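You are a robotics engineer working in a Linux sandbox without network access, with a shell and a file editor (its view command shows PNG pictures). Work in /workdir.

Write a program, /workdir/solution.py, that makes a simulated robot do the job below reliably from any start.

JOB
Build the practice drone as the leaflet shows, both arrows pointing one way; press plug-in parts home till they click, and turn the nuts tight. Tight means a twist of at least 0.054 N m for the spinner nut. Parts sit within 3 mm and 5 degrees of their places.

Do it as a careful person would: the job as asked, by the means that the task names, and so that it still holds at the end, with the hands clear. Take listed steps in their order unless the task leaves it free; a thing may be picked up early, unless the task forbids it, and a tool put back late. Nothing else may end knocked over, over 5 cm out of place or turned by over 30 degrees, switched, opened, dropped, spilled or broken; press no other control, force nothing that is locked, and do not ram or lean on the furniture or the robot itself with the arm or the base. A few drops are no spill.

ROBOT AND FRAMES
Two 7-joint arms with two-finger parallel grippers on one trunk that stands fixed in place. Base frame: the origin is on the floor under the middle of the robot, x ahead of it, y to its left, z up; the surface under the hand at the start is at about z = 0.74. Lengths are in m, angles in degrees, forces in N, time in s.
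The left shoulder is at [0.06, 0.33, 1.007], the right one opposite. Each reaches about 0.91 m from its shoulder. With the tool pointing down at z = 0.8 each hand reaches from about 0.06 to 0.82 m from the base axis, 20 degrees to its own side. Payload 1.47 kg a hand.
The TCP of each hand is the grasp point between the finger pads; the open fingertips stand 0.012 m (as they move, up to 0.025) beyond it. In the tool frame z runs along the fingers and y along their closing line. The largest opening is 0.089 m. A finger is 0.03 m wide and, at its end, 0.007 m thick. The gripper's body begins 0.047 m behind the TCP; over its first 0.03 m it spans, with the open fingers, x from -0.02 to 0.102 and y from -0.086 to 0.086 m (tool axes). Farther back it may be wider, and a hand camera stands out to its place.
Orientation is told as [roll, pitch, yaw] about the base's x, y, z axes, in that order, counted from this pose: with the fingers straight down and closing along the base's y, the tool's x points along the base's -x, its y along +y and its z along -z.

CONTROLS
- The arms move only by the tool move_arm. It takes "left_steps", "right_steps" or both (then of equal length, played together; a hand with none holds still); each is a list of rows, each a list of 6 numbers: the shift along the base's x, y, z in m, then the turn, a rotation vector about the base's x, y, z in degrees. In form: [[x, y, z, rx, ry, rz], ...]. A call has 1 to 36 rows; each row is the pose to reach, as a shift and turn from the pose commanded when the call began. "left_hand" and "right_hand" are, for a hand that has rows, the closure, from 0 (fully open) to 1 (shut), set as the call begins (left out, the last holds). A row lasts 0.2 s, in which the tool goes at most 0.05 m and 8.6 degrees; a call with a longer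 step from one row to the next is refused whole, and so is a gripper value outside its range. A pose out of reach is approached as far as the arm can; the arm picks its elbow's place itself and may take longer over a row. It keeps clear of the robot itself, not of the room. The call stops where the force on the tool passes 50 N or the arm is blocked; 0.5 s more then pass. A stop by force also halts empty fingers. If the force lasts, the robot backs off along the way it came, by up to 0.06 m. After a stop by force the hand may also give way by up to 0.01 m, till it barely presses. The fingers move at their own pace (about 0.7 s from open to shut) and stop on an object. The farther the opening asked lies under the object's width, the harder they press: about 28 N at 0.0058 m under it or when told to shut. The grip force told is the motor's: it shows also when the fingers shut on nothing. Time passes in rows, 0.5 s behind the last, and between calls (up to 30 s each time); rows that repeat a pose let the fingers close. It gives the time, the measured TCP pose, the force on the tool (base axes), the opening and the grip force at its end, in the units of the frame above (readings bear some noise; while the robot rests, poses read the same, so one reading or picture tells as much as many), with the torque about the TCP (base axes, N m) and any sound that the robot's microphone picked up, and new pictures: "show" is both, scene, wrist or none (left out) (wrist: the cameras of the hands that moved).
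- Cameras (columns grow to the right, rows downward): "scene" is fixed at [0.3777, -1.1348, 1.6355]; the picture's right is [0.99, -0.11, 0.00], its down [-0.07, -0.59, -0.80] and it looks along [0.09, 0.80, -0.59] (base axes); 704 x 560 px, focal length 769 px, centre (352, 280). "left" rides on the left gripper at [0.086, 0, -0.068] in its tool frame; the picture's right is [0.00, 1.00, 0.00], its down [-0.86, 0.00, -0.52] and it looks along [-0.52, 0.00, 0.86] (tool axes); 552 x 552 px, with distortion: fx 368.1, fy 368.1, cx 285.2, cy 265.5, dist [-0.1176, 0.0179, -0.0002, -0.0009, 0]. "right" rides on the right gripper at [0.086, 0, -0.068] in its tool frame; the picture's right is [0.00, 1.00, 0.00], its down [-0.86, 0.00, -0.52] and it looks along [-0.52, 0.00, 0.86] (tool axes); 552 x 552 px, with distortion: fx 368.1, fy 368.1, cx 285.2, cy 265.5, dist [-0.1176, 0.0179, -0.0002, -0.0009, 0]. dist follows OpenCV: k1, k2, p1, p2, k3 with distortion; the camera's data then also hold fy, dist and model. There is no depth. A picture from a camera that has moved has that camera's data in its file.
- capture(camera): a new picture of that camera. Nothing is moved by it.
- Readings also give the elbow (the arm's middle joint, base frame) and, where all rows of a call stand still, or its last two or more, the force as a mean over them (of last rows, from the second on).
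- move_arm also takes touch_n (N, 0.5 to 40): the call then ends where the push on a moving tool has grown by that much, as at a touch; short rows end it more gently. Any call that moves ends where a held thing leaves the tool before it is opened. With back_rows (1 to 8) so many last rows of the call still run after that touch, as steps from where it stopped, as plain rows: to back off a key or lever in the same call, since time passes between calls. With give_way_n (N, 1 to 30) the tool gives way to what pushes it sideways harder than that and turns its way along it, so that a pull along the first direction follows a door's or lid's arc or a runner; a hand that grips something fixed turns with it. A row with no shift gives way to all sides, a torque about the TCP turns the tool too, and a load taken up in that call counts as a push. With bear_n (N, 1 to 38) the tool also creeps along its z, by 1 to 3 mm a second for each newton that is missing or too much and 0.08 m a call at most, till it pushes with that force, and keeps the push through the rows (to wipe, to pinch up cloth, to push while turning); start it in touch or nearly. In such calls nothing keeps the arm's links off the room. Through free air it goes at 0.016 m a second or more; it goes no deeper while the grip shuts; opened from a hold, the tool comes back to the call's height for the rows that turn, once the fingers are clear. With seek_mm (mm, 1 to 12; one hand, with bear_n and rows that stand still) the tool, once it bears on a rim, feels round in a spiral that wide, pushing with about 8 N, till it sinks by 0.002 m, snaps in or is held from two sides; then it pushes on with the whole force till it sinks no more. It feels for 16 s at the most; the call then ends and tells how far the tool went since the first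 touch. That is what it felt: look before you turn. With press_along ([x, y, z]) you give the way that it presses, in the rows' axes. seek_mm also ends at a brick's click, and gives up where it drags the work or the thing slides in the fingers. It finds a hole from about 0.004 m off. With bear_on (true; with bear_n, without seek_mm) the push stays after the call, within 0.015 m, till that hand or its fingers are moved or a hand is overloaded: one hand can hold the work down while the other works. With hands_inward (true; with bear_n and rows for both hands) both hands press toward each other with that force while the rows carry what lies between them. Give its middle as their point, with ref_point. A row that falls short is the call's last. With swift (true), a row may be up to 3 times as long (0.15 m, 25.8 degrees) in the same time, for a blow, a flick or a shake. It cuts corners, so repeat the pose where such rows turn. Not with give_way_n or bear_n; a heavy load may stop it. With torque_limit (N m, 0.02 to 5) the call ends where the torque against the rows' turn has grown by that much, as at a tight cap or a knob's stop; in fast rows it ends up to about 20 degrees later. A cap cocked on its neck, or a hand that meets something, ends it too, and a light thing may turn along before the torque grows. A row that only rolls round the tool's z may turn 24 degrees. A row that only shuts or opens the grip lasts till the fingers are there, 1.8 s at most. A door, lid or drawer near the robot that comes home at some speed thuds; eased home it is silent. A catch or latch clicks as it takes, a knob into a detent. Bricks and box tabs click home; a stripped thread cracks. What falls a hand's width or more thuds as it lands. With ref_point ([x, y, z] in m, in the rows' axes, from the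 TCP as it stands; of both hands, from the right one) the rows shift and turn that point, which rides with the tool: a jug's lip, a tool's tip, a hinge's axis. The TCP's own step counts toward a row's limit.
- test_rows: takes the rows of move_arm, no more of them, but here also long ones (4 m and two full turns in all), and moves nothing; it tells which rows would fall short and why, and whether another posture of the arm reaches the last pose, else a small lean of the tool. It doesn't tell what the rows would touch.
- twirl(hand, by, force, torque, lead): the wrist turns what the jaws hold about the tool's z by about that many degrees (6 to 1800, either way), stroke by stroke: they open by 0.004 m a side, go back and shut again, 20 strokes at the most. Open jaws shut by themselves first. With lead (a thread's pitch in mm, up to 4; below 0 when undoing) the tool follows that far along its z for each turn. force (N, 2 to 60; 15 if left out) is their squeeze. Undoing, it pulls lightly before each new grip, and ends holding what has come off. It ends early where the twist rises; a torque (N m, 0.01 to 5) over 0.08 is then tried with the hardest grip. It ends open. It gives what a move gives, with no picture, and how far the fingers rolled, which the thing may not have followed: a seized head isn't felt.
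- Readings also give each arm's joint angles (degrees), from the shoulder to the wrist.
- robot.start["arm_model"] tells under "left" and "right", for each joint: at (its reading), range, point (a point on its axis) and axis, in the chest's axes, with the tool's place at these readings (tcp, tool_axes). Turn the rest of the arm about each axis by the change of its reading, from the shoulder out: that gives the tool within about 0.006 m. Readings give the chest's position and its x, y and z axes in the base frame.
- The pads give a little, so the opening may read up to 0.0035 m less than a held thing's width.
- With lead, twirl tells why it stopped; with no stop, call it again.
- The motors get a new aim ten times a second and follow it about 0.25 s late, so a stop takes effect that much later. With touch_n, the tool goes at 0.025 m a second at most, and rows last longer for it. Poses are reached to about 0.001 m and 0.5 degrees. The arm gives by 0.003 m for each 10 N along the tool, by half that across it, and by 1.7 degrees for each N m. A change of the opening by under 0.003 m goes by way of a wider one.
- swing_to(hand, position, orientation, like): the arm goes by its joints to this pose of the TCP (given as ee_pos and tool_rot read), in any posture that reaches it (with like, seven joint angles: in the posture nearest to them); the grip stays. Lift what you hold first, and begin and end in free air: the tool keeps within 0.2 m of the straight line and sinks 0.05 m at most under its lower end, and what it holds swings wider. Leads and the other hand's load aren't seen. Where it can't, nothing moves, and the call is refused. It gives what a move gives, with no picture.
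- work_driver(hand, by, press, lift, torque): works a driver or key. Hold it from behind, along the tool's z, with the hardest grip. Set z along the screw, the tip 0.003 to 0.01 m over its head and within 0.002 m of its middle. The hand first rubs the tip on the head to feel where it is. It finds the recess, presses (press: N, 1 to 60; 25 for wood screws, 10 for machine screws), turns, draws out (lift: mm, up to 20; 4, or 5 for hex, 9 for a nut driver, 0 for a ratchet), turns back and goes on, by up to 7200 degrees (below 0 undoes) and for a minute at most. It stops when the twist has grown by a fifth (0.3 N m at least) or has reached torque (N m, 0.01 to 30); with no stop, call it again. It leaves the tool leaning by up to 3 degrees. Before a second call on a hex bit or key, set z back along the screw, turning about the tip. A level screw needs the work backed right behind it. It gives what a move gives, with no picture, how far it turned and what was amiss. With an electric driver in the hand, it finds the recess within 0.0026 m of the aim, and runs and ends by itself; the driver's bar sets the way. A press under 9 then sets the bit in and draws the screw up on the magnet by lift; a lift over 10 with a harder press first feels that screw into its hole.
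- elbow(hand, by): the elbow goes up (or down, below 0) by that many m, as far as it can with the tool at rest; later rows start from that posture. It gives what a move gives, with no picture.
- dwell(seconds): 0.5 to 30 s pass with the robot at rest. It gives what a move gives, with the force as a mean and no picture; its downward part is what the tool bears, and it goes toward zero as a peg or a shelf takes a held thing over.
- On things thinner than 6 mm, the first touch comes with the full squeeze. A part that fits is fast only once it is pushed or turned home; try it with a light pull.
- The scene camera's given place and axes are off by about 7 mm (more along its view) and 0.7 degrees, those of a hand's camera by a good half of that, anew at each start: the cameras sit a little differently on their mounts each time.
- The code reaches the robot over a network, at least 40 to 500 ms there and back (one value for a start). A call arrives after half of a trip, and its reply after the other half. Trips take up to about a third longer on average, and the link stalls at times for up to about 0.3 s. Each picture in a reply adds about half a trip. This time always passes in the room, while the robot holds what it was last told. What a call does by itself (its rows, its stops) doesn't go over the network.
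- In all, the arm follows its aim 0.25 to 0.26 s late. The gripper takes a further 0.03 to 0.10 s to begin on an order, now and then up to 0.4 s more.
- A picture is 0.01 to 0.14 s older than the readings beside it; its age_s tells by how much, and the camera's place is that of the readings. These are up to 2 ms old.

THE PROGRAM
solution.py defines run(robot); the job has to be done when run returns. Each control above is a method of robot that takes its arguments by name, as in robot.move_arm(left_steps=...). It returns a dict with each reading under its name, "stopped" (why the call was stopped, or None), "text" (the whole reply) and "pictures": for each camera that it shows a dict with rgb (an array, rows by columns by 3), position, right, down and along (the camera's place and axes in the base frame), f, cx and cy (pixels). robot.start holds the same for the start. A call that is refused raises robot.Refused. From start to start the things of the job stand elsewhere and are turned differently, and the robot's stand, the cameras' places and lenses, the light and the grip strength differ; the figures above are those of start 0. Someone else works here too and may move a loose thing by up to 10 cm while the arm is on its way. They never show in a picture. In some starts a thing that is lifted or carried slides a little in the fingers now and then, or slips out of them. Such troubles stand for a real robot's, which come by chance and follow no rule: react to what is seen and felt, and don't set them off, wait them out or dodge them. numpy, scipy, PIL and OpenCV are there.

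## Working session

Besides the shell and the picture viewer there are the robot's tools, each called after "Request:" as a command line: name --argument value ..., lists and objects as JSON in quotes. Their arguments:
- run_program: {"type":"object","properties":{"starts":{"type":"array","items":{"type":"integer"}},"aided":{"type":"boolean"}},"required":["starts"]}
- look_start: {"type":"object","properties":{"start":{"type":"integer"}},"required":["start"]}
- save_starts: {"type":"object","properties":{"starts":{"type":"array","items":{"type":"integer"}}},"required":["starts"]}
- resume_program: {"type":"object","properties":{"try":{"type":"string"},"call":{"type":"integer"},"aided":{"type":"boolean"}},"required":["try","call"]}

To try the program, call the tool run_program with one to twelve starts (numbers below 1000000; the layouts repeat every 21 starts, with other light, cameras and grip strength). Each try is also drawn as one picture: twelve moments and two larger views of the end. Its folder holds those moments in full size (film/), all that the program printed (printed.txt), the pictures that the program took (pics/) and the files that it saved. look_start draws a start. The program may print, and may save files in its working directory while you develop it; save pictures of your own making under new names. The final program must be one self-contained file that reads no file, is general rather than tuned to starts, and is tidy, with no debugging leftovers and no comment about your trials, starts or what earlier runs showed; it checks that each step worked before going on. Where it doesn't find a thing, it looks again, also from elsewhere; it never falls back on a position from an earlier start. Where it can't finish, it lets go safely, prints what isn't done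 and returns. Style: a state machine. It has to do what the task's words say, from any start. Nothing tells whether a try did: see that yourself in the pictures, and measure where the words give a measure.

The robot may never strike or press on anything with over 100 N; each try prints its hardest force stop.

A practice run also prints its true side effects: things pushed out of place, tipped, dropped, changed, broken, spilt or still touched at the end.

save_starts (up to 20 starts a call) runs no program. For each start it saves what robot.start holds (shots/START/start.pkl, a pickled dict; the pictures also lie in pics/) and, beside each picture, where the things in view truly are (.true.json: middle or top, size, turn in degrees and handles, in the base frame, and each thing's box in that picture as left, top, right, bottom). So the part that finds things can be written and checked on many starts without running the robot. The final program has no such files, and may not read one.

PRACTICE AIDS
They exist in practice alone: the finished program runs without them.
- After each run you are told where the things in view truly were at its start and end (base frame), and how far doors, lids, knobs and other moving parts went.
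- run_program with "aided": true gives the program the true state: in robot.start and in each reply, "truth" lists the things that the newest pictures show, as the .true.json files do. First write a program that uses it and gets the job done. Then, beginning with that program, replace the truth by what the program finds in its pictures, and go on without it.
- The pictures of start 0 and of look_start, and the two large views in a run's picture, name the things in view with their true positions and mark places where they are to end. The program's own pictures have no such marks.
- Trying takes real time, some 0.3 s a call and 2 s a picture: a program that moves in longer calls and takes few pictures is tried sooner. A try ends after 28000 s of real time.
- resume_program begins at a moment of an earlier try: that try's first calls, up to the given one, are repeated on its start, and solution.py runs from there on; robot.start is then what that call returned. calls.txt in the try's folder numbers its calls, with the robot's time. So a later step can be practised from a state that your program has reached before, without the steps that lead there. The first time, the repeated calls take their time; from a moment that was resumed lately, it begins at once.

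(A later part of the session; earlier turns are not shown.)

```bash
cd /workdir && cat src/30_space.py src/40_arm.py
```

```text
# ---------------------------------------------------------------- room to move

CELL = 2 * MM
CHART = level_grid(np.array([0.6, 0, TABLE]), np.array([0.45, 0.9]), CELL)
HOLDER, TALL = 8 * MM, 0.3


def cells(points):
    index = np.round((points[..., :2] - CHART[0, 0, :2]) / CELL)
    return np.clip(index, 0, np.array(CHART.shape[1::-1]) - 1).astype(np.int32)


def under(chart, points):
    index = cells(points)
    return chart[index[..., 1], index[..., 0]]


def spread(poses, points):
    """The points at each of the poses."""
    poses = np.reshape(poses, (-1, 4, 4))
    return points @ poses[:, :3, :3].transpose(0, 2, 1) + poses[:, None, :3, 3]


def grown(chart, distance):
    return cv2.dilate(chart, disc(distance / CELL))


def distance_to(mask):
    return cv2.distanceTransform(np.uint8(mask == 0), cv2.DIST_L2, 5) * CELL


def patches(mask):
    """The connected parts of the mask, the largest first."""
    count, labels = cv2.connectedComponents(np.uint8(mask))
    return sorted((labels == label for label in range(1, count)), key=lambda patch: -patch.sum())


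def filled(mask):
    return cv2.fillConvexPoly(np.zeros(mask.shape, np.uint8), cv2.convexHull(cv2.findNonZero(np.uint8(mask))), 1) > 0


def relief(things):
    """How high the things stand over each cell of the table."""
    heights = np.zeros(CHART.shape[:2], np.float32)
    pieces = [apply(thing.pose, solid.points) for thing in things for solid in thing.solids]
    for points in sorted(pieces, key=lambda points: points[:, 2].max()):
        cv2.fillConvexPoly(heights, cv2.convexHull(cells(points)), points[:, 2].max() - TABLE)
    return heights


def leaning_board(patch):
    """A bound on the height of the leaflet's stand, which leans back from its front edge."""
    rows = np.nonzero(patch.any(axis=1))[0]
    x, y = CHART[rows, patch[rows].argmax(axis=1), :2].T
    slope = np.median((x[30:] - x[:-30]) / (y[30:] - y[:-30])) if len(rows) > 30 else 0
    depth = CHART[..., 0] - slope * CHART[..., 1] - np.min(x - slope * y)
    return np.minimum(0.015 + 2 * depth, TALL)


class Ground:
    """The table top and what is on it besides the kit: low grey holders, the leaflet, other things (taken as tall)."""

    def __init__(self, views, known):
        counts = 0
        for view in views:
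            free = view.clear > cv2.dilate(silhouettes(view, known), disc(3))
            edges = cv2.dilate(cv2.Canny(np.uint8(np.clip(view.image[..., 1], 0, 255)), 40, 70), disc(4))
            layers = np.dstack([free, cv2.erode(view.mask("table"), disc(1)), view.mask("grey"), edges > 0])
            counts = counts + levelled(view, np.uint8(layers * free[..., None]), CHART + Z * HOLDER / 2)
        seen, table, grey, edges = cv2.split(counts)
        bare = patches(cv2.morphologyEx(np.uint8(table > 0), cv2.MORPH_OPEN, disc(2)))[0]
        self.top = filled(bare)
        low, high = CHART[self.top][:, :2].min(axis=0), np.minimum(CHART[self.top][:, :2].max(axis=0), 0.92)
        self.area = (low + high) / 2, (high - low) / 2 + 0.02
        beyond = (distance_to(self.top) > 0.09) & (CHART[..., 0] > low[0])
        self.heights = np.float32(beyond * TALL / 2)
        standing = [thing for thing in known if apply(thing.pose, corners(thing.solids))[:, 2].min() < TABLE + 3 * MM]
        covered = self.top & ~bare & (distance_to(relief(standing)) > 6 * MM)
        for patch in patches(cv2.morphologyEx(np.uint8(covered), cv2.MORPH_OPEN, np.ones((13, 13)))):
            sides = np.array(cv2.minAreaRect(cv2.findNonZero(np.uint8(patch)))[1]) * CELL
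            if sides.min() < 0.16 and sides.max() < 0.28 and grey[patch].sum() > 0.6 * seen[patch].sum():
                self.heights[filled(patch)] = HOLDER
            elif sides.max() > 0.35 and sides.min() > 0.08:
                self.heights[patch] = leaning_board(patch)[patch]
            elif (seen[patch] > 0).mean() > 0.5:
                self.heights[patch] = TALL
        self.rough = (edges > 0.5 * seen) & (distance_to(self.heights != np.float32(HOLDER)) > 8 * MM)


class Room:
    """The heights that the gripper has to stay above."""

    def __init__(self, ground, things):
        self.ground = ground
        self.heights = np.maximum(ground.heights, relief(things))
        self.near = TABLE + grown(self.heights, 2 * MM) + 0.5 * MM
        self.wide = TABLE + grown(self.heights, 9 * MM)

    def intrusion(self, tools, opening, load=None):
        """For each pose of the tool, how far it would have to rise to be clear."""
        tips, body = gripper_points(round(opening / MM))
        tips, body = spread(tools, tips), spread(tools, body if load is None else np.r_[body, load])
        return np.maximum((under(self.near, tips) - tips[..., 2]).max(axis=1),
                          (under(self.wide, body) + 3 * MM - body[..., 2]).max(axis=1))

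    def crowding(self, tools, opening):
        """For each pose, the share of the fingertips that comes close to something."""
        tips = spread(tools, gripper_points(round(opening / MM))[0])
        return ((under(self.wide, tips) > tips[..., 2]) | under(self.ground.rough, tips) & (tips[..., 2] < TABLE + 0.025)).mean(axis=1)

    def clearance(self):
        """How far each cell is from the nearest thing or edge."""
        return distance_to((self.heights > 0) | ~self.ground.top)


# ---------------------------------------------------------------- the arms

BENT_ELBOW = 45  # with a straighter elbow a pose counts as out of reach
CRUISE = 75 * MM  # the least height over the table at which anything travels


class Setback(Exception):
    """Something did not go as planned."""


class Kinematics:
    """Inverse kinematics with the elbow up, for many poses at once."""

    def __init__(self, model, chest):
        self.at = np.array(model["at"], float)
        self.limits = np.array(model["range"], float)
        self.points = np.array(model["point"]) + chest
        self.axes = unit(np.array(model["axis"], float))
        self.tcp = np.array(model["tcp"]) + chest
        self.tool = np.array(model["tool_axes"]).T
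        self.shoulder = self.points[1]

    def forward(self, joints):
        count = len(joints)
        spin, offset = np.tile(np.eye(3), (count, 1, 1)), np.zeros((count, 3))
        axes, points = [], []
        for i in range(7):
            axis, point = spin @ self.axes[i], spin @ self.points[i] + offset
            angle = np.radians(joints[:, i, None] - self.at[i])
            joint = Rotation.from_rotvec(axis * angle).as_matrix()
            spin = joint @ spin
            offset = np.einsum("nij,nj->ni", joint, offset - point) + point
            axes.append(axis)
            points.append(point)
        tcp = spin @ self.tcp + offset
        axes, points = np.array(axes), np.array(points)
        jacobian = np.concatenate([np.cross(axes, tcp - points), 0.3 * axes], axis=2)
        return tcp, spin @ self.tool, jacobian.transpose(1, 2, 0)

    def solve(self, poses):
        """Joint angles for the poses, and whether each is well within reach."""
        poses = np.array(poses).reshape(-1, 4, 4)
        sign = np.sign(self.axes[0, 2])
        azimuth = bearing((poses[:, :3, 3] - self.shoulder).T)
        joints = np.tile([0.0, 20, 0, 100, 0, 60, 0], (len(poses), 1))
        joints[:, 0] = sign * azimuth
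        joints[:, 6] = sign * wrap(azimuth - bearing(poses[:, :3, 1].T) - 90)
        for _ in range(25):
            tcp, tool, jacobian = self.forward(joints)
            twist = Rotation.from_matrix(poses[:, :3, :3] @ tool.transpose(0, 2, 1))
            error = np.c_[poses[:, :3, 3] - tcp, 0.3 * twist.as_rotvec()]
            jacobian[:, :, 2] = 0
            across = jacobian.transpose(0, 2, 1)
            step = across @ np.linalg.solve(jacobian @ across + 1e-4 * np.eye(6), error[..., None])
            joints += np.clip(np.degrees(step[..., 0]), -15, 15)
        joints[:, 6] = wrap(joints[:, 6])
        inside = (joints > self.limits[:, 0] + 8) & (joints < self.limits[:, 1] - 8)
        return joints, (length(error) < 0.3 * MM) & inside.all(axis=1) & (joints[:, 3] > BENT_ELBOW)


class Arm:
    """One arm. Rows count from the commanded pose, so that pose is kept in aim."""

    def __init__(self, robot, hand, sounds):
        self.robot, self.hand, self.sounds = robot, hand, sounds
        self.kinematics = Kinematics(robot.start["arm_model"][hand], np.array(robot.start["chest position"]))
        self.shoulder = self.kinematics.shoulder
        self.side = np.sign(self.shoulder[1])
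        self.lens = Lens()
        self.reply = robot.start
        self.aim = self.pose
        self.bias = np.zeros(6)  # from where the last picture had the tool to its aim

    def read(self, name):
        return np.array(self.reply[f"{self.hand}_{name}"], float)

    @property
    def pose(self):
        pose = shift(self.read("ee_pos"))
        pose[:3, :3] = Rotation.from_euler("xyz", self.read("tool_rot"), degrees=True).as_matrix()
        return pose @ turn(Y * 180)

    @property
    def opening(self):
        return float(self.read("grip_width"))

    def azimuth(self, point):
        return bearing(point - self.shoulder)

    def distance(self, points):
        return length((points - self.shoulder)[..., :2])

    def strain(self, poses):
        """How awkward each pose is; infinite if it is out of reach."""
        poses = np.reshape(poses, (-1, 4, 4))
        strain = np.full(len(poses), np.inf)
        hopeful = length(poses[:, :3, 3] - 0.25 * poses[:, :3, 2] - self.shoulder) < 0.74
        if hopeful.any():
            joints, reached = self.kinematics.solve(poses[hopeful])
            roll = abs(joints[:, 6])
            awkward = 0.02 * roll + 0.3 * np.maximum(roll - 120, 0) + 0.2 * np.maximum(60 - joints[:, 3], 0)
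            strain[hopeful] = np.where(reached, awkward + 0.1 * abs(joints[:, 4]), np.inf)
        return strain

    def call(self, control, **arguments):
        try:
            self.reply = getattr(self.robot, control)(**arguments)
        except self.robot.Refused as refusal:
            raise Setback(str(refusal)) from refusal
        for heard in re.findall(r"heard: (.*)", self.reply["text"]):
            self.sounds.extend(re.findall(r"snap|click|pop|crack|thud", heard))
        return self.reply["stopped"]

    def play(self, rows, opening=None, **options):
        if opening is not None:
            options[f"{self.hand}_hand"] = float(np.clip(1 - opening / OPEN, 0, 1))
        options[f"{self.hand}_steps"] = np.array(rows, float).tolist()
        return self.call("move_arm", **options)

    def stay(self, rows=1, **options):
        return self.play(np.zeros((rows, 6)), **options)

    def look(self):
        self.stay(show="wrist")
        view = View(self.reply["pictures"][self.hand], self.lens, self.opening)
        self.bias = step_between(view.tool, self.aim)
        return view

    def weigh(self):
        """The mean upward force on the tool."""
        self.stay(5)
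        return self.read("mean force")[2]

    def follow(self, poses, **options):
        """Goes through the poses, one a row. Tells why it stopped, if it did."""
        for first in range(0, len(poses), 20):
            batch = poses[first:first + 20]
            stopped = self.play([step_between(self.aim, pose) for pose in batch], **options)
            miss = step_between(self.pose, batch[-1])
            if not stopped and (length(miss[:3]) > 8 * MM or length(miss[3:]) > 4):
                stopped = "the arm fell short"
            self.aim = self.pose if stopped else batch[-1]
            if stopped:
                return stopped
        return None

    def line(self, start, goal, fast=30 * MM, slow=3 * MM):
        """Poses along a straight move that eases in and out, turning the way the wrist allows."""
        middle = [self.azimuth(place(pose)) for pose in (start, goal)]
        first, last = (along + wrap(bearing(pose[:3, 1]) + 90 - along) for along, pose in zip(middle, (start, goal)))
        rest = step_between(start, moved_to(turn(Z * (first - last)) @ goal, place(goal)))
        span = max(length(rest[:3]), (abs(last - first) + length(rest[3:])) / 8 * fast, 0.1 * MM)
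        steps = []
        while sum(steps) < span:
            steps.insert(len(steps) // 2, min(fast, slow * 1.5 ** max(0, len(steps) // 2 - 1)))
        return [nudged(nudged(start, rest * share), np.r_[0, 0, 0, Z * (last - first) * share])
                for share in np.cumsum(steps) / sum(steps)]

    def move(self, goal, fast=30 * MM, **options):
        stopped = self.follow(self.line(self.aim, goal, fast), **options)
        if stopped:
            raise Setback(stopped)

    def rise(self, height):
        self.move(raised(self.aim, height), fast=8 * MM)

    def creep(self, goal, force, pace=1.5 * MM):
        """Moves slowly; tells whether it met that force on the way."""
        return bool(self.follow(self.line(self.aim, goal, pace), touch_n=force))

    def press(self, force, rows=np.zeros((3, 6)), **options):
        self.play(rows, bear_n=force, press_along=[0, 0, -1], **options)
        self.aim = self.pose

    def travel(self, goal, room, load=None, **options):
        """Goes up, across and down to the goal, over everything in the room; load: points of what it holds."""
        if length(place(goal) - place(self.aim)) > 0.02 or length(step_between(self.aim, goal)[3:]) > 10:
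            path = np.array(self.line(self.aim, goal, 10 * MM, 10 * MM) + [self.aim])
            opening = max(self.opening, options.get("opening", 0))
            points = np.concatenate([*gripper_points(round(opening / MM)), *([] if load is None else [load])])
            lack = np.maximum(room.intrusion(path, opening, load) + 0.02,
                              TABLE + CRUISE - spread(path, points)[..., 2].min(axis=1))
            level = (path[:, 2, 3] + lack)[lack > 0].max(initial=0)
            if level > self.aim[2, 3] + 5 * MM:
                self.move(raised(self.aim, level - self.aim[2, 3]))
            if level > goal[2, 3] + 5 * MM:
                self.move(raised(goal, level - goal[2, 3]), **options)
        self.move(goal, **options)

    def swing(self, goal):
        angles = Rotation.from_matrix((goal @ turn(Y * 180))[:3, :3]).as_euler("xyz", degrees=True)
        limits = self.kinematics.limits
        like = np.clip(self.kinematics.solve(goal)[0][0], limits[:, 0] + 3, limits[:, 1] - 3)
        stopped = self.call("swing_to", hand=self.hand, position=place(goal).tolist(),
                            orientation=angles.tolist(), like=like.tolist())
        self.aim = self.pose if stopped else goal
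        if stopped:
            raise Setback(stopped)

    def climb(self):
        if self.aim[2, 3] < TABLE + 0.2:
            goal = raised(self.aim, TABLE + 0.22 - self.aim[2, 3])
            self.move(goal)

    def park(self):
        self.climb()
        self.swing(tool_pose([0.33, 0.6 * self.side, TABLE + 0.31], 45 * self.side))
```

```bash
cd /workdir && cat src/50_plan.py
```

```text
# ---------------------------------------------------------------- planning

SLACK = 12 * MM  # how much wider than a part the fingers open
UPRIGHT_REACH = 0.69  # from a shoulder, with the fingers straight down

Grip = namedtuple("Grip", "cost lean width pose")  # pose: the tool in the part's frame
Plan = namedtuple("Plan", "cost arm grip goal")


@functools.lru_cache(maxsize=None)
def grips(kind):
    """Ways to hold the part across its axis, the firmest first; lean is the angle of the fingers to that axis."""
    if kind.period in (0, 60):
        widths = dict.fromkeys(range(0, 360, 15), kind.widths[0])
    else:
        widths = {90 * i + half: width for i, width in enumerate(kind.widths) for half in (0, 180)}
    leans = {side * lean for side in (-1, 1) for lean in (0, 10, 20, 30, 37, 45, 53, 60, 75, 90, 105, 127, 135, 143, 180)}
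    found = []
    for heading, lean, bite, slide in itertools.product(widths, sorted(leans), (1, 0.5, 0), (0, -6, 6)):
        width = widths[heading]
        pose = tool_pose(Z * kind.band.mean(), heading, lean) @ shift([slide * MM, 0, bite * np.ptp(kind.band) / 2 - fingertip(width)])
        found.append(Grip(0.5 * abs(lean) + 8 * (1 - bite) + 0.5 * abs(slide) + 200 * width, abs(lean), width, pose))
    return sorted(found, key=lambda grip: grip.cost)


def awkwardness(arm, tools, width, room, floor):
    """The cost of each pose of the tool at a part whose lowest point is at floor; infinite if it can't be taken."""
    tools = np.reshape(tools, (-1, 4, 4))
    cost = np.full(len(tools), np.inf)
    tips = gripper_points(round(width / MM))[0]
    fine = spread(tools, tips)[..., 2].min(axis=1) > floor + 0.9 * MM
    fine[fine] = room.intrusion(tools[fine], width + SLACK) < 0
    cost[fine] = arm.strain(tools[fine]) + 40 * room.crowding(tools[fine], width + SLACK)
    return cost


def holds_on(arm, part, room, most_lean):
    """The grips that this arm can take on the part where it is, the best first."""
    options = [grip for grip in grips(part.kind) if grip.lean <= most_lean]
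    tools = part.pose @ np.array([grip.pose for grip in options])
    slant = np.degrees(np.arcsin(abs(tools[:, 2, 1])))
    widths, costs = np.array([grip.width for grip in options]), np.full(len(options), np.inf)
    for width in part.kind.widths:
        chosen = (widths == width) & (slant < min(slant.min() + 10, 25)) & (tools[:, 2, 2] < -0.45)
        costs[chosen] = awkwardness(arm, tools[chosen], width, room, part.kind.bottom(part.pose)) + slant[chosen]
    holds = [grip._replace(cost=grip.cost + cost) for grip, cost in zip(options, costs) if cost < np.inf]
    return sorted(holds, key=lambda grip: grip.cost)


def plan_move(kind, holds, goals, room):
    """The best arm, grip and goal, from each arm's holds; None if there is none."""
    best, goals = Plan(np.inf, None, None, None), np.array(goals)
    floors = np.array([max(kind.bottom(goal) - 4 * MM * (goal[2, 3] < TABLE + 0.02), TABLE) for goal in goals])
    for arm, options in holds.items():
        for width in set(kind.widths):
            fitting = [grip for grip in options if grip.width == width]
            size = max(4, 200 // len(goals))
            for first in range(0, len(fitting), size):
                batch = fitting[first:first + size]
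                if batch[0].cost >= best.cost:
                    break
                tools = np.array([goals @ grip.pose for grip in batch])
                costs = awkwardness(arm, tools, width, room, np.tile(floors, len(batch))).reshape(len(batch), -1)
                costs += np.array([[grip.cost] for grip in batch])
                if costs.min() < best.cost:
                    i, j = np.unravel_index(costs.argmin(), costs.shape)
                    best = Plan(costs[i, j], arm, batch[i], goals[j])
    return best if best.arm else None


def seats(kind, seat):
    """The seat, in each of the turns in which the part fits it."""
    return [seat @ turn(Z * yaw) for yaw in range(0, 360, kind.period or 15)]


def plan_fitting(arms, part, seat, room):
    """A way to bring the part to its seat in one go. A nut has to be held along its axis to be turned."""
    most_lean = {NUT: 0, MAST: 75}.get(part.kind, 30)
    if tilt(part.pose) > 30 and part.kind is not MAST:
        return None
    return plan_move(part.kind, {arm: holds_on(arm, part, room, most_lean) for arm in arms}, seats(part.kind, seat), room)


def free_spots(part, room, arms):
    """Bare spots for the part within easy reach of one of the arms, the roomy and near ones first."""
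    clearance = room.clearance() - length(part.kind.points[:, :2]).max()
    reach = np.min([abs(arm.distance(CHART) - 0.47) for arm in arms], axis=0)
    merit = np.minimum(clearance, 0.05) - 0.08 * length(CHART - place(part.pose)) - 0.05 * reach
    merit[(clearance < 0.015) | (reach > UPRIGHT_REACH - 0.48)] = -np.inf
    while merit.max() > -np.inf:
        spot = CHART[np.unravel_index(merit.argmax(), merit.shape)]
        merit[length(CHART - spot) < 0.06] = -np.inf
        yield spot


def stances(part, spot, remaining, gap):
    """The part over the spot, in all turns, raised toward upright till that much tilt remains."""
    axis = unit(np.cross(part.pose[:3, 2], Z)) if tilt(part.pose) < 170 else part.pose[:3, 0]
    attitude = turn(axis * (tilt(part.pose) - remaining)) @ moved_to(part.pose, 0) @ shift(-part.kind.middle)
    return [part.kind.set_on(shift(spot) @ turn(Z * yaw) @ attitude, TABLE + gap) for yaw in range(0, 360, 30)]


def plan_relay(arms, part, room, spots, useful):
    """A way to stand the part on one of the spots, in a pose that is useful; else to leave it handier than it is."""
    holds = {arm: holds_on(arm, part, room, 180) for arm in arms}
    spots = list(itertools.islice(spots, 12))
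    ways = [(0, 0)]
    if tilt(part.pose) > 30:
        ways = [(0, 0), (0, 4 * MM), (15, 2 * MM), (tilt(part.pose), 0)] if tilt(part.pose) < 135 else [(90, 0)]
    for (remaining, gap), spot in itertools.product(ways, spots):
        goals = stances(part, spot, remaining, gap)
        if remaining > 30:
            nearest = min(arms, key=lambda arm: arm.distance(spot))
            goals.sort(key=lambda goal: goal[:3, 2] @ (spot - nearest.shoulder))
            del goals[2:]
        plan = plan_move(part.kind, holds, goals, room)
        if plan and (tilt(part.pose) > 30 or useful(Part(part.kind, plan.goal))):
            return plan
    return None


def frame_grips():
    """The tool holding the frame by its battery tray or by one of its arms."""
    handles = [(np.array([0, -12, 31.5]), 90, 41.8)]
    handles += [(apply(turn(Z * angle), [0, 68, 19]), angle + 90, 16.4) for angle in ARM_ANGLES.values()]
    return [Grip(10 * (width < 30), 0, width * MM, tool_pose(point * MM + Z * fingertip(width * MM), heading + half))
            for point, heading, width in handles for half in (0, 180)]


SOCKET_POINTS = np.array(list(SOCKETS.values())) * MM


def overreach(arms, frames):
    """For each pose of the frame, arm and socket: how far the socket is beyond that arm's reach."""
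    return np.stack([arm.distance(spread(frames, SOCKET_POINTS)) for arm in arms], axis=1) - UPRIGHT_REACH


def plan_slide(arms, frame, ground, loose):
    """Where to slide the frame so that every socket is in reach, and the loose parts that are in the way."""
    steps = np.array([(x, y, 0, 0, 0, yaw) for x in np.arange(-0.24, 0.01, 0.015) for y in np.arange(-0.15, 0.16, 0.015)
                      for yaw in range(-40, 41, 10)])
    beyond = overreach(arms, [nudged(frame, step) for step in steps])
    fine = beyond.min(axis=1).max(axis=1) < -5 * MM
    steps, beyond = steps[fine], beyond[fine]
    paths = np.array([[nudged(frame, step * share) for share in np.linspace(0.1, 1, 10)] for step in steps])
    costs = (beyond > 0).sum(axis=(1, 2)) + 20 * np.maximum(beyond - 0.08, 0).sum(axis=(1, 2))
    costs += 10 * length(steps[:, :3]) + abs(steps[:, 5]) / 30
    space = Room(ground, []).clearance()
    least = np.minimum(under(space, apply(frame, SOCKET_POINTS)) - CELL, 0.025)
    costs[(under(space, spread(paths, SOCKET_POINTS)) < least).reshape(len(steps), -1).any(axis=1)] = np.inf
    shape = distance_to(relief([Seen(FRAME.solids, frame)]))
    backs = frame @ np.linalg.inv(paths)
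    blocking = []
    for part in loose:
        points = apply(part.pose, part.kind.points)
        points = points[ConvexHull(points[:, :2]).vertices]
        gaps = under(shape, spread(backs, points)).reshape(len(steps), -1).min(axis=1)
        blocking.append(gaps < min(under(shape, points).min() - CELL, 0.015))
        costs += blocking[-1] * (12 if part.kind is MAST else 3)
    if costs.min(initial=np.inf) == np.inf:
        raise Setback("the frame can't be brought into reach")
    return paths[costs.argmin(), -1], [part for part, blocks in zip(loose, blocking) if blocks[costs.argmin()]]


def aimed_at(target, distance, heading, lean):
    """The pose of the tool in which its camera looks at the target from that distance."""
    pose = tool_pose(np.zeros(3), heading, lean)
    return moved_to(pose, target - apply(pose @ MOUNT, Z * distance))


def viewpoints(arm, target, distance, room, things):
    """Two poses from which the camera sees the target: from above, and well to one side of that."""
    poses = np.array([aimed_at(target, distance * farther, arm.azimuth(target) + heading, lean)
                      for farther in (1, 1.3, 1.7) for heading in range(-120, 121, 30) for lean in (0, 31, 55)])
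    eyes = (poses @ MOUNT)[:, :3, 3]
    costs = arm.strain(poses) + 100 * length(eyes - target)
    costs[room.intrusion(poses, OPEN) > -0.02] = np.inf
    for thing in things:
        start = apply(inverse(thing.pose), target)
        for solid in thing.solids:
            costs += 20 * solid.hides(start, apply(inverse(thing.pose), eyes))
    first = (costs + 0.3 * angle_between(eyes - target, Z)).argmin()
    second = (costs + np.maximum(30 - angle_between(eyes - target, eyes[first] - target), 0)).argmin()
    return poses[[first, second]] if costs[first] < np.inf else []
```

```bash
cd /workdir && cat src/60_job.py; cat dev/build.sh dev/trace.py
```

```text
# ---------------------------------------------------------------- the job

SURVEY = [(0.42, 0.60, 0.34, 0, 31), (0.70, 0.52, 0.42, 0, 31), (0.72, 0.31, 0.42, 0, 31), (0.42, 0.43, 0.34, 0, 45),
          (0.47, 0.29, 0.34, 0, 31), (0.42, 0.11, 0.34, 0, 45), (0.70, 0.10, 0.42, 0, 31),
          (0.58, 0.18, 0.42, -90, -5), (0.58, 0.45, 0.42, -90, -5)]  # x, y, distance, heading, lean, for the left hand
KINDS = [CONTROLLER, BATTERY, *MOTORS.values(), ORANGE_PROPELLER, BLACK_PROPELLER, MAST, CANOPY, NUT]  # the plainest first
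HOVER = 32 * MM
TORQUE = 0.08  # N m; tight is 0.054
PITCH = 0.8  # mm
MOST_SETBACKS = 8  # in one step of the leaflet


class GiveUp(Exception):
    """The job can't be finished."""


class Job:
    """The state machine. Each state is a method that returns the next one."""

    def __init__(self, robot):
        self.sounds = []
        self.arms = [Arm(robot, hand, self.sounds) for hand in HANDS]
        self.arm = self.arms[1]
        self.frame = self.ground = None
        self.todo, self.done, self.loose = list(LEAFLET), [], []
        self.part = self.plan = self.view = None
        self.errand = "fit"  # or "aside": what is to happen to self.part
        self.keep_clear = []  # what a part that is put aside has to stay away from
        self.direct = False  # whether the plan ends at the seat
        self.held = None  # the pose of the part in the tool's frame
        self.setbacks = self.relays = 0

    def run(self):
        state = self.survey
        try:
            while state:
                try:
                    state = state()
                except Setback as setback:
                    self.setbacks += 1
                    if self.setbacks > MOST_SETBACKS:
                        raise GiveUp(setback) from setback
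                    print(f"Trying again: {setback}")
                    state = self.recover
        except GiveUp as reason:
            self.abandon(reason)

    # ---- what is where

    @property
    def seat(self):
        return self.frame @ self.todo[0].seat

    def drone(self, steps, frame=None):
        frame = self.frame if frame is None else frame
        return [Part(FRAME, frame)] + [Part(step.kind, frame @ step.seat) for step in steps]

    def things(self, without=None):
        return self.drone(self.done) + [part for part in self.loose if part is not without]

    def room(self, without=None):
        return Room(self.ground, self.things(without))

    def use(self, arm):
        """Only one arm is over the table at a time."""
        if arm is not self.arm:
            self.arm.park()
            self.arm = arm

    def tour(self, offset=0):
        views = []
        for arm in sorted(self.arms, key=lambda arm: arm is self.arm):
            self.use(arm)
            arm.climb()
            arm.stay(opening=OPEN)
            for x, y, distance, heading, lean in SURVEY:
                arm.swing(aimed_at(np.array([x, (y + offset) * arm.side, TABLE]), distance, heading * arm.side, lean))
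                views.append(arm.look())
        return views

    def look_at(self, target, distance, arm=None):
        self.use(arm or min(self.arms, key=lambda arm: arm.distance(target) - 0.1 * (arm is self.arm)))
        room, views = self.room(), []
        for pose in viewpoints(self.arm, target, distance, room, self.things(self.part))[::-1]:
            self.arm.travel(pose, room, opening=OPEN)
            views.append(self.arm.look())
        if not views:
            raise Setback("there is no place to look from")
        return views

    def track_frame(self, views, others=()):
        """Corrects the frame's pose by these views; tells whether they show it where it was."""
        hiding = [*self.things(self.part)[1:], *others]
        found = fit(views, FRAME.solids, self.frame, ON_TABLE * [[1], [1], [0.01]], hiding, (14, 7, 3, 2))
        if found.score > 0.55:
            self.frame = found.pose
        return found.score > 0.55

    def relocate_frame(self):
        views = self.look_at(place(self.frame), 0.36)
        if not self.track_frame(views):
            self.frame = next((pose for pose in map(find_frame, self.wider(views)) if pose is not None), self.frame)
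            if not self.track_frame(self.look_at(place(self.frame), 0.36)):
                raise Setback("the frame is not where it was")

    def wider(self, views):
        yield views
        yield self.tour(0.02 * (self.setbacks % 3 - 1))

    # ---- states: getting ready

    def survey(self):
        views = self.tour(-0.02 * self.setbacks)
        for arm in self.arms:
            arm.lens.balance([view for view in views if view.lens is arm.lens])
        frame = find_frame(views)
        if frame is None:
            raise Setback("the frame is not in sight")
        ground = Ground(views, [Part(FRAME, frame)])
        room = Room(ground, [])
        for arm in sorted(self.arms, key=lambda arm: arm is not self.arm):
            self.use(arm)
            for heading, height in (-110, 0.21), (-60, 0.13), (0, 0.21), (60, 0.13), (110, 0.21):
                pose = tool_pose(place(frame) + Z * height, arm.azimuth(place(frame)) + heading)
                while arm.distance(place(pose)) > 0.4 and (arm.strain(pose)[0] == np.inf or room.intrusion(pose, OPEN)[0] > -0.04):
                    pose = shift(0.02 * unit((arm.shoulder - place(pose)) * [1, 1, 0])) @ pose
                arm.swing(pose)
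                views.append(arm.look())
        found = calibrate(views, frame)
        if found.score < 0.6:
            raise Setback("the pictures of the frame don't agree")
        self.frame, self.loose = found.pose, []
        for kind in KINDS:
            count = sum(step.kind is kind for step in LEAFLET)
            self.loose += [Part(kind, found.pose) for found in find(kind, views, self.things(), *ground.area, count)[:count]]
        self.ground = Ground(views, self.things())
        return self.choose

    def choose(self):
        """Decides what to handle next: the frame, a part that is in the way, or the next part of the leaflet."""
        self.part = None
        if not self.todo:
            return self.final_check
        kind = self.todo[0].kind
        motors_due = self.todo[0].arm and overreach(self.arms, self.frame).min(axis=1).max() > 0.01
        if motors_due or min(arm.distance(place(self.seat)) for arm in self.arms) > UPRIGHT_REACH + 0.01:
            return self.slide_frame
        self.keep_clear = self.drone(LEAFLET)
        if self.todo[0].arm:
            self.part = next(filter(self.would_be_hemmed_in, self.loose), None)
        self.errand = "aside" if self.part else "fit"
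        if not self.part:
            self.part = self.handiest(kind)
        return self.inspect if self.part else self.search

    def would_be_hemmed_in(self, part):
        """Whether the next step would leave no room to pick this part up."""
        coming = self.drone(self.todo[:1])[1]
        if part.kind is coming.kind or length(part.middle - coming.middle) > 0.2 or self.relays > 3:
            return False
        room = Room(self.ground, self.things(part) + [coming])
        return not any(grip.cost < 25 for arm in self.arms for grip in holds_on(arm, part, room, 30))

    def handiest(self, kind):
        """Of the loose parts of this kind, the one that leaves the best pairing of parts and seats."""
        parts = [part for part in self.loose if part.kind is kind]
        sides = [(self.frame @ step.seat)[1, 3] for step in self.todo if step.kind is kind]
        parts.sort(key=lambda part: part.pose[1, 3])
        return parts[min(sorted(sides).index(sides[0]), len(parts) - 1)] if parts else None

    def slide_frame(self):
        """Draws the frame closer, over the table, till all its sockets are in reach."""
        goal, blocking = plan_slide(self.arms, self.frame, self.ground, self.loose)
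        if blocking:
            step = step_between(self.frame, goal)
            self.keep_clear = self.drone(LEAFLET, goal) + [Part(FRAME, nudged(self.frame, step * k / 8)) for k in range(8)]
            self.part, self.errand = blocking[0], "aside"
            return self.inspect
        self.relocate_frame()
        options = []
        for arm, grip in itertools.product(self.arms, frame_grips()):
            cost = grip.cost
            for frame in self.frame, goal:
                room = Room(self.ground, self.drone(self.done, frame)[1:] + self.loose)
                cost += awkwardness(arm, frame @ grip.pose, grip.width, room, TABLE)[0]
            options.append(Plan(cost, arm, grip, goal))
        cost, arm, grip, _ = min(options, key=lambda plan: plan.cost)
        if cost == np.inf:
            raise Setback("the frame can't be gripped")
        self.use(arm)
        arm.travel(raised(self.frame @ grip.pose, 0.05), self.room(), opening=grip.width + SLACK)
        if not self.track_frame([arm.look()]):
            raise Setback("the frame has moved")
        self.take_hold(self.frame @ grip.pose, grip.width)
        arm.move(nudged(goal @ grip.pose, arm.bias), fast=6 * MM)
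        self.frame = goal
        self.let_go(grip.width)
        self.relocate_frame()
        return self.choose

    # ---- states: picking a part up

    def search(self):
        """Looks for the part round its last place, then over the whole table."""
        kind = self.part.kind if self.part else self.todo[0].kind
        near = self.look_at(self.part.middle, 0.36) if self.part else []
        if self.part:
            self.loose.remove(self.part)
        for views in filter(None, self.wider(near)):
            self.track_frame(views)
            finds = [found for found in find(kind, views, self.things(), *self.ground.area) if found.score > 0.55]
            if finds:
                self.part = Part(kind, finds[0].pose)
                self.loose.append(self.part)
                return self.choose
        self.part = None
        raise Setback(f"the {kind.name} is not in sight")

    def make_plan(self):
        part, room = self.part, self.room(self.part)

        def useful(moved):
            return self.errand == "aside" or plan_fitting(self.arms, moved, self.seat, room)

        self.plan = self.errand == "fit" and useful(part)
        self.direct = bool(self.plan)
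        if not self.direct:
            takers = [arm for arm in self.arms if self.errand == "aside" or arm.distance(place(self.seat)) < UPRIGHT_REACH + 0.02]
            spots = free_spots(part, Room(self.ground, self.things(part) + self.keep_clear), takers or self.arms)
            self.plan = plan_relay(self.arms, part, room, spots, useful)
        return self.plan

    def inspect(self):
        """Measures the part from close by and plans its move."""
        part, plan = self.part, self.make_plan()
        views = self.look_at(part.middle, 0.17 + part.kind.radius / 2, plan.arm if plan else None)
        if length(part.middle - place(self.frame)) < 0.22:
            self.track_frame(views)
        finds = find(part.kind, views, self.things(part), part.middle, 0.04 + part.kind.radius)
        if not finds or finds[0].score < 0.55:
            return self.search
        before, part.pose = part.middle, finds[0].pose
        if length(part.middle - before) > 0.03:
            raise Setback(f"the {part.kind.name} has moved")
        if not self.make_plan():
            raise Setback(f"there is no way to move the {part.kind.name}")
        return self.grasp

    def grasp(self):
        part, (_, arm, grip, _) = self.part, self.plan
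        others = self.things(part)
        self.use(arm)
        tool = part.pose @ grip.pose
        above = apply(part.pose, part.kind.points)[:, 2].max() - apply(tool, gripper_points(round(grip.width / MM))[0])[:, 2].min()
        arm.travel(raised(tool, above + 0.015), self.room(), opening=grip.width + SLACK)
        found = fit([arm.look()], part.solids, part.pose, ON_TABLE * [[1], [1], [0.01]], others, (6, 3, 2))
        if found.score < 0.4 or length(place(found.pose) - place(part.pose)) > 4 * MM:
            raise Setback(f"the {part.kind.name} has moved")
        self.take_hold(tool, grip.width)
        view = arm.look()
        found = fit([view], part.solids, view.tool @ inverse(grip.pose), ON_TABLE * [[1], [1], [0.1]], others, (8, 4, 2))
        self.held = inverse(view.tool) @ found.pose
        arm.rise(HOVER)
        return self.carry

    def take_hold(self, tool, width):
        arm = self.arm
        goal = nudged(tool, arm.bias)
        arm.move(raised(goal, arm.aim[2, 3] - goal[2, 3]))
        if arm.creep(goal, 5, pace=3 * MM) and arm.pose[2, 3] > goal[2, 3] + 2 * MM:
            self.ground.rough |= distance_to(relief([Seen(fingers(round(arm.opening / MM))[:2], tool)])) == 0
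            raise Setback("the fingers met something")
        arm.move(goal)
        arm.stay(4, opening=0)
        if not -4.5 * MM < arm.opening - width < 3 * MM:
            raise Setback("the fingers did not close on the part")

    def let_go(self, width):
        self.held = None
        self.arm.stay(3, opening=width + SLACK * 0.7)
        self.arm.rise(0.05)

    # ---- states: putting it in its place

    def track_held(self):
        """Takes a picture, and notes it if the part has shifted in the fingers."""
        view = self.arm.look()
        if self.arm.opening < self.plan.grip.width - 5 * MM:
            raise Setback(f"the {self.part.kind.name} has slipped out")
        still = fit([view], self.part.solids, view.tool @ self.held, ON_TABLE * 0.001, reaches=(2,))
        moved = fit([view], self.part.solids, view.tool @ self.held, ANY_WAY * 0.2, reaches=(20, 10, 5, 3, 2))
        if moved.score > still.score + 0.15:
            self.held = inverse(view.tool) @ moved.pose
        self.part.pose = view.tool @ self.held
        return view

    def tool_for(self, pose):
        """The aim that brings the held part to that pose."""
        kind = self.part.kind
        if not kind.period:
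            pose = pose @ turn(Z * bearing((inverse(pose) @ self.part.pose)[:3, 0]))
        return nudged(pose @ inverse(self.held), self.arm.bias)

    def carry(self):
        arm, goal = self.arm, self.plan.goal
        self.track_held()
        arm.travel(raised(goal, HOVER) @ self.plan.grip.pose, self.room(self.part), apply(self.held, self.part.kind.points))
        return self.line_up if self.direct else self.set_down

    def set_down(self):
        arm, part = self.arm, self.part
        self.track_held()
        tool = self.tool_for(self.plan.goal)
        arm.move(raised(tool, 8 * MM), fast=8 * MM)
        arm.creep(raised(tool, -0.5 * MM), 2.5, pace=MM)
        part.pose = part.kind.set_on(self.plan.goal, TABLE)
        self.let_go(self.plan.grip.width)
        self.relays += 1
        if self.relays > MOST_SETBACKS:
            raise GiveUp(f"the {part.kind.name} can't be brought to its place")
        return self.choose

    def line_up(self):
        """Brings the part right over its seat, as the camera sees both."""
        on_frame = inverse(self.frame) @ self.plan.goal
        for _ in range(3):
            if not self.track_frame([self.track_held()], [self.part]):
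                raise Setback("the frame is not where it was")
            self.plan = self.plan._replace(goal=self.frame @ on_frame)
            tool = raised(self.tool_for(self.plan.goal), HOVER)
            error = step_between(self.arm.aim, tool)
            if length(error[:3]) < 3 * MM and length(error[3:]) < 3:
                break
            self.arm.move(tool, fast=8 * MM)
        if self.room(self.part).intrusion(raised(tool, -HOVER), self.plan.grip.width)[0] > 2 * MM:
            raise Setback(f"the {self.part.kind.name} has shifted in the fingers")
        return self.screw if self.part.kind is NUT else self.insert

    def insert(self):
        """Lowers the part into its seat; a plug-in part is pressed till it clicks."""
        arm, kind = self.arm, self.part.kind
        tool = self.tool_for(self.plan.goal)
        clicks = kind not in PROPELLERS.values()
        self.sounds.clear()

        def home():
            return self.sounds[-1:] in (["snap"], ["click"]) if clicks else arm.pose[2, 3] < tool[2, 3] + 2 * MM

        arm.move(raised(tool, 21 * MM), fast=4 * MM)
        arm.creep(raised(tool, -3 * MM if clicks else -0.5 * MM), 7 if clicks else 3)
        if not home():
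            arm.press(12, seek_mm=3)
        if not home():
            arm.press(12, [np.r_[0, 0, 0, Z * 6 * np.sin(k * np.pi / 16)] for k in range(33)])
        if not home():
            arm.rise(HOVER)
            raise Setback(f"the {kind.name} did not go home")
        arm.move(arm.pose)
        self.let_go(self.plan.grip.width)
        return self.check

    def screw(self):
        """Sets the nut on its shaft and turns it till it is tight."""
        arm = self.arm
        tool = self.tool_for(self.plan.goal)
        self.sounds.clear()
        arm.move(raised(tool, 14 * MM), fast=4 * MM)
        arm.creep(raised(tool, 3.5 * MM), 3, pace=MM)
        if arm.pose[2, 3] > tool[2, 3] + 6.5 * MM:
            arm.press(8, seek_mm=2)
        self.held = None
        for _ in range(4):
            stopped = arm.call("twirl", hand=arm.hand, by=900, force=20, torque=TORQUE, lead=PITCH)
            arm.aim = arm.pose
            if stopped:
                break
        self.let_go(NUT.widths[0])
        if not stopped or "twist" not in stopped:
            raise Setback("the nut did not get tight")
        return self.check

    def seen_at_seat(self, step, views):
        """Where on the frame the views show the step's part; None if it isn't in its place."""
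        seat = self.frame @ step.seat
        others = self.drone([other for other in self.done if other is not step])
        freedom = np.diag([0.2 * MM, 0.2 * MM, 5 * MM, 0, 0, 5])[[0, 1, 2, 5]]
        found = fit(views, step.kind.solids, seat, freedom, others, (8, 4, 2))
        in_place = found.score > 0.45 and length(place(found.pose) - place(seat)) < 2.5 * MM
        return inverse(self.frame) @ found.pose if in_place else None

    def check(self):
        step = self.todo[0]
        self.part.pose = self.seat
        views = [self.arm.look()]
        if not self.track_frame(views, [self.part]) or self.seen_at_seat(step, views) is None:
            views = self.look_at(self.part.middle, 0.2, self.arm)
            if not self.track_frame(views, [self.part]) or self.seen_at_seat(step, views) is None:
                raise Setback(f"the {step.kind.name} is not in its place")
        self.loose.remove(self.part)
        self.done.append(self.todo.pop(0))
        self.setbacks = self.relays = 0
        print(f"Fitted: {title(step)}")
        return self.choose

    # ---- states: setbacks and the end

    def recover(self):
        """Frees the hand, putting down what it still holds, and starts the step again."""
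        arm = self.arm
        if self.ground is None:
            return self.survey
        arm.stay()
        if self.held is not None and arm.opening > self.plan.grip.width - 5 * MM:
            self.put_back()
        else:
            if self.held is not None:
                self.part.pose = self.part.kind.set_on(arm.pose @ self.held, TABLE)
            self.let_go(min(arm.opening, OPEN - SLACK))
        self.relocate_frame()
        return self.choose

    def put_back(self):
        arm, part = self.arm, self.part
        room = self.room(part)
        part.pose = arm.pose @ self.held
        grip = self.plan.grip._replace(pose=inverse(self.held))
        spots = list(itertools.islice(free_spots(part, Room(self.ground, self.things(part) + self.keep_clear), [arm]), 12))
        for remaining, spot in itertools.product((0, tilt(part.pose)), spots):
            plan = plan_move(part.kind, {arm: [grip]}, stances(part, spot, remaining, 0), room)
            if plan:
                self.plan = plan
                self.carry()
                self.set_down()
                return
        raise GiveUp(f"there is no place to put the {part.kind.name} down")

    def final_check(self):
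        self.arm.park()
        print("The drone is built.")

    def abandon(self, reason):
        print(f"Stopped: {reason}. Not done: {', '.join(map(title, self.todo))}.")


def title(step):
    return step.kind.name + (f" on the {step.arm} arm" if step.arm else "")


def run(robot):
    Job(robot).run()
#!/bin/bash
# build.sh [stop_after] [state file]
cd /workdir; cat src/*.py dev/trace.py > solution.py
echo "_STOP_AFTER = ${1:-99}" >> solution.py
if [ -n "$2" ]; then echo "_RESUME = '$(base64 -w0 $2)'" >> solution.py; else echo "_RESUME = None" >> solution.py; fi
python -m py_compile solution.py


# ================================================================ development tracing
import time as _time, pickle as _pickle, sys as _sys, base64 as _b64, zlib as _zlib, traceback as _tb
_LOG = open("trace.txt", "w"); _N = [0, 0]; _T0 = _time.time(); _JOB = []
np.set_printoptions(suppress=True, linewidth=200)
def _log(*a): print(*a, file=_LOG, flush=True)
_print = print
def print(*a, **k):
    _print(*a, **k)
    if "file" not in k: _print("##", *a, file=_LOG, flush=True)
def _p(pose): return f"{((place(pose) - Z * TABLE) / MM).round(1)} y{bearing(pose[:3, 0]):.1f} t{min(tilt(pose), 180 - tilt(pose)):.1f}"
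_call = Arm.call
def _traced_call(self, control, **k):
    n = len(self.sounds); _N[0] += 1
    try: r = _call(self, control, **k)
    except Setback as e:
        _log(f"  {_N[0]} REFUSED {control} {e}"); raise
    o = self.reply; rows = k.get(self.hand + "_steps")
    opts = {a.replace(self.hand + "_", ""): (round(b, 2) if isinstance(b, float) else b) for a, b in k.items() if not isinstance(b, list) and a != "hand"}
    extra = {a: b for a, b in o.items() if a not in ("stopped", "text", "time_s", "pictures", "truth") and not a.startswith(("left", "right", "chest"))}
    if "seek_mm" in k or "bear_n" in k: extra["text"] = [l for l in o["text"].split("\n") if not l.startswith(("left_", "right_", "chest", "time_s"))]
    _log(f"  {_N[0]} {o['time_s']} {self.hand[0]} {control[:5]}{len(rows) if rows else ''} {opts or ''} {_p(self.pose)} F{self.read('contact_force')} w{self.opening / MM:.1f} J3,7={self.read('joint angles')[[2, 6]].round()}", self.sounds[n:] or "", r or "", extra or "")
    if o.get("pictures"):
        pic = dict(o["pictures"][self.hand]); pic["rgb"] = cv2.imencode(".jpg", pic["rgb"], [cv2.IMWRITE_JPEG_QUALITY, 98, cv2.IMWRITE_JPEG_SAMPLING_FACTOR, cv2.IMWRITE_JPEG_SAMPLING_FACTOR_444])[1]
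        _pickle.dump(dict(n=_N[0], pic=pic, hand=self.hand, opening=self.opening, truth=o.get("truth"), state=_state(_JOB[0], False)), _VIEWS); _VIEWS.flush()
    return r
_VIEWS = open("views.pkl", "wb")
Arm.call = _traced_call
_fit = fit
def fit(views, solids, pose, *a, **k):
    r = _fit(views, solids, pose, *a, **k); who = _sys._getframe(1).f_code.co_name
    if who != "examine":
        s = step_between(pose, r.pose); _log(f"     fit/{who} {r.score:.2f} n{r.count} d{(s[:3] / MM).round(1)}{s[3:].round(1)}")
    return r
_find = find
def find(kind, *a, **k):
    r = _find(kind, *a, **k); _log(f"     find {kind.name}:", [f"{f.score:.2f} {_p(f.pose)}" for f in r]); return r
_NAMES = {k.name: k for k in KINDS}
def _state(job, full=True):
    d = dict(frame=job.frame, done=[(s.kind.name, s.seat, s.arm) for s in job.done], todo=[(s.kind.name, s.seat, s.arm) for s in job.todo],
             loose=[(p.kind.name, p.pose) for p in job.loose], part=job.loose.index(job.part) if job.part in job.loose else None, held=job.held,
             arm=job.arms.index(job.arm), arms=[(a.lens.error, a.lens.gain, a.aim, a.bias) for a in job.arms], n=_N[0])
    if full: d.update(ground=job.ground and job.ground.__dict__, start={k: job.arms[0].robot.start[k] for k in ("arm_model", "chest position")})
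    return d
def _restore(job, d):
    job.frame, job.held = d["frame"], d["held"]
    job.done, job.todo = ([Step(_NAMES[n], s, a) for n, s, a in d[key]] for key in ("done", "todo"))
    job.loose = [Part(_NAMES[n], p) for n, p in d["loose"]]; job.arm = job.arms[d["arm"]]; _N[0] = d["n"]
    job.part = None if d["part"] is None else job.loose[d["part"]]
    for a, v in zip(job.arms, d["arms"]): a.lens.error, a.lens.gain, a.aim, a.bias = v
    if d.get("ground"): job.ground = Ground.__new__(Ground); job.ground.__dict__.update(d["ground"])
def _wrap(name):
    f = getattr(Job, name)
    def g(self, *a, **k):
        if name == "choose":
            open(f"state_{_N[0]:04d}.pkz", "wb").write(_zlib.compress(_pickle.dumps(_state(self))))
            if len(self.done) >= _STOP_AFTER: return None
        t = _time.process_time()
        if name != "make_plan": _log(f"{name} [{self.part.kind.name if self.part else ''}] real {_time.time() - _T0:.0f}")
        r = f(self, *a, **k)
        if name == "make_plan":
            _log(f"     plan {self.errand} direct={self.direct}", r and f"{r.arm.hand} cost {r.cost:.0f} lean {r.grip.lean} w{r.grip.width / MM:.0f} from {_p(self.part.pose)} to {_p(r.goal)}", f"{_time.process_time() - t:.1f}s")
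        return r
    setattr(Job, name, g)
for _name in "survey choose slide_frame search make_plan inspect grasp carry set_down line_up insert screw check recover put_back final_check reseat".split():
    if hasattr(Job, _name): _wrap(_name)
def run(robot):
    if _RESUME:
        d = _pickle.loads(_zlib.decompress(_b64.b64decode(_RESUME)))
        for k, v in d["start"].items(): robot.start.setdefault(k, v)
    job = Job(robot); _JOB.append(job)
    if _RESUME:
        _restore(job, d); job.survey = lambda: job.choose
    try: job.run()
    except Exception: print(_tb.format_exc()[-900:])
    print(f"done {len(job.done)}/16 sim {job.arm.reply['time_s']} real {_time.time() - _T0:.0f}")
```

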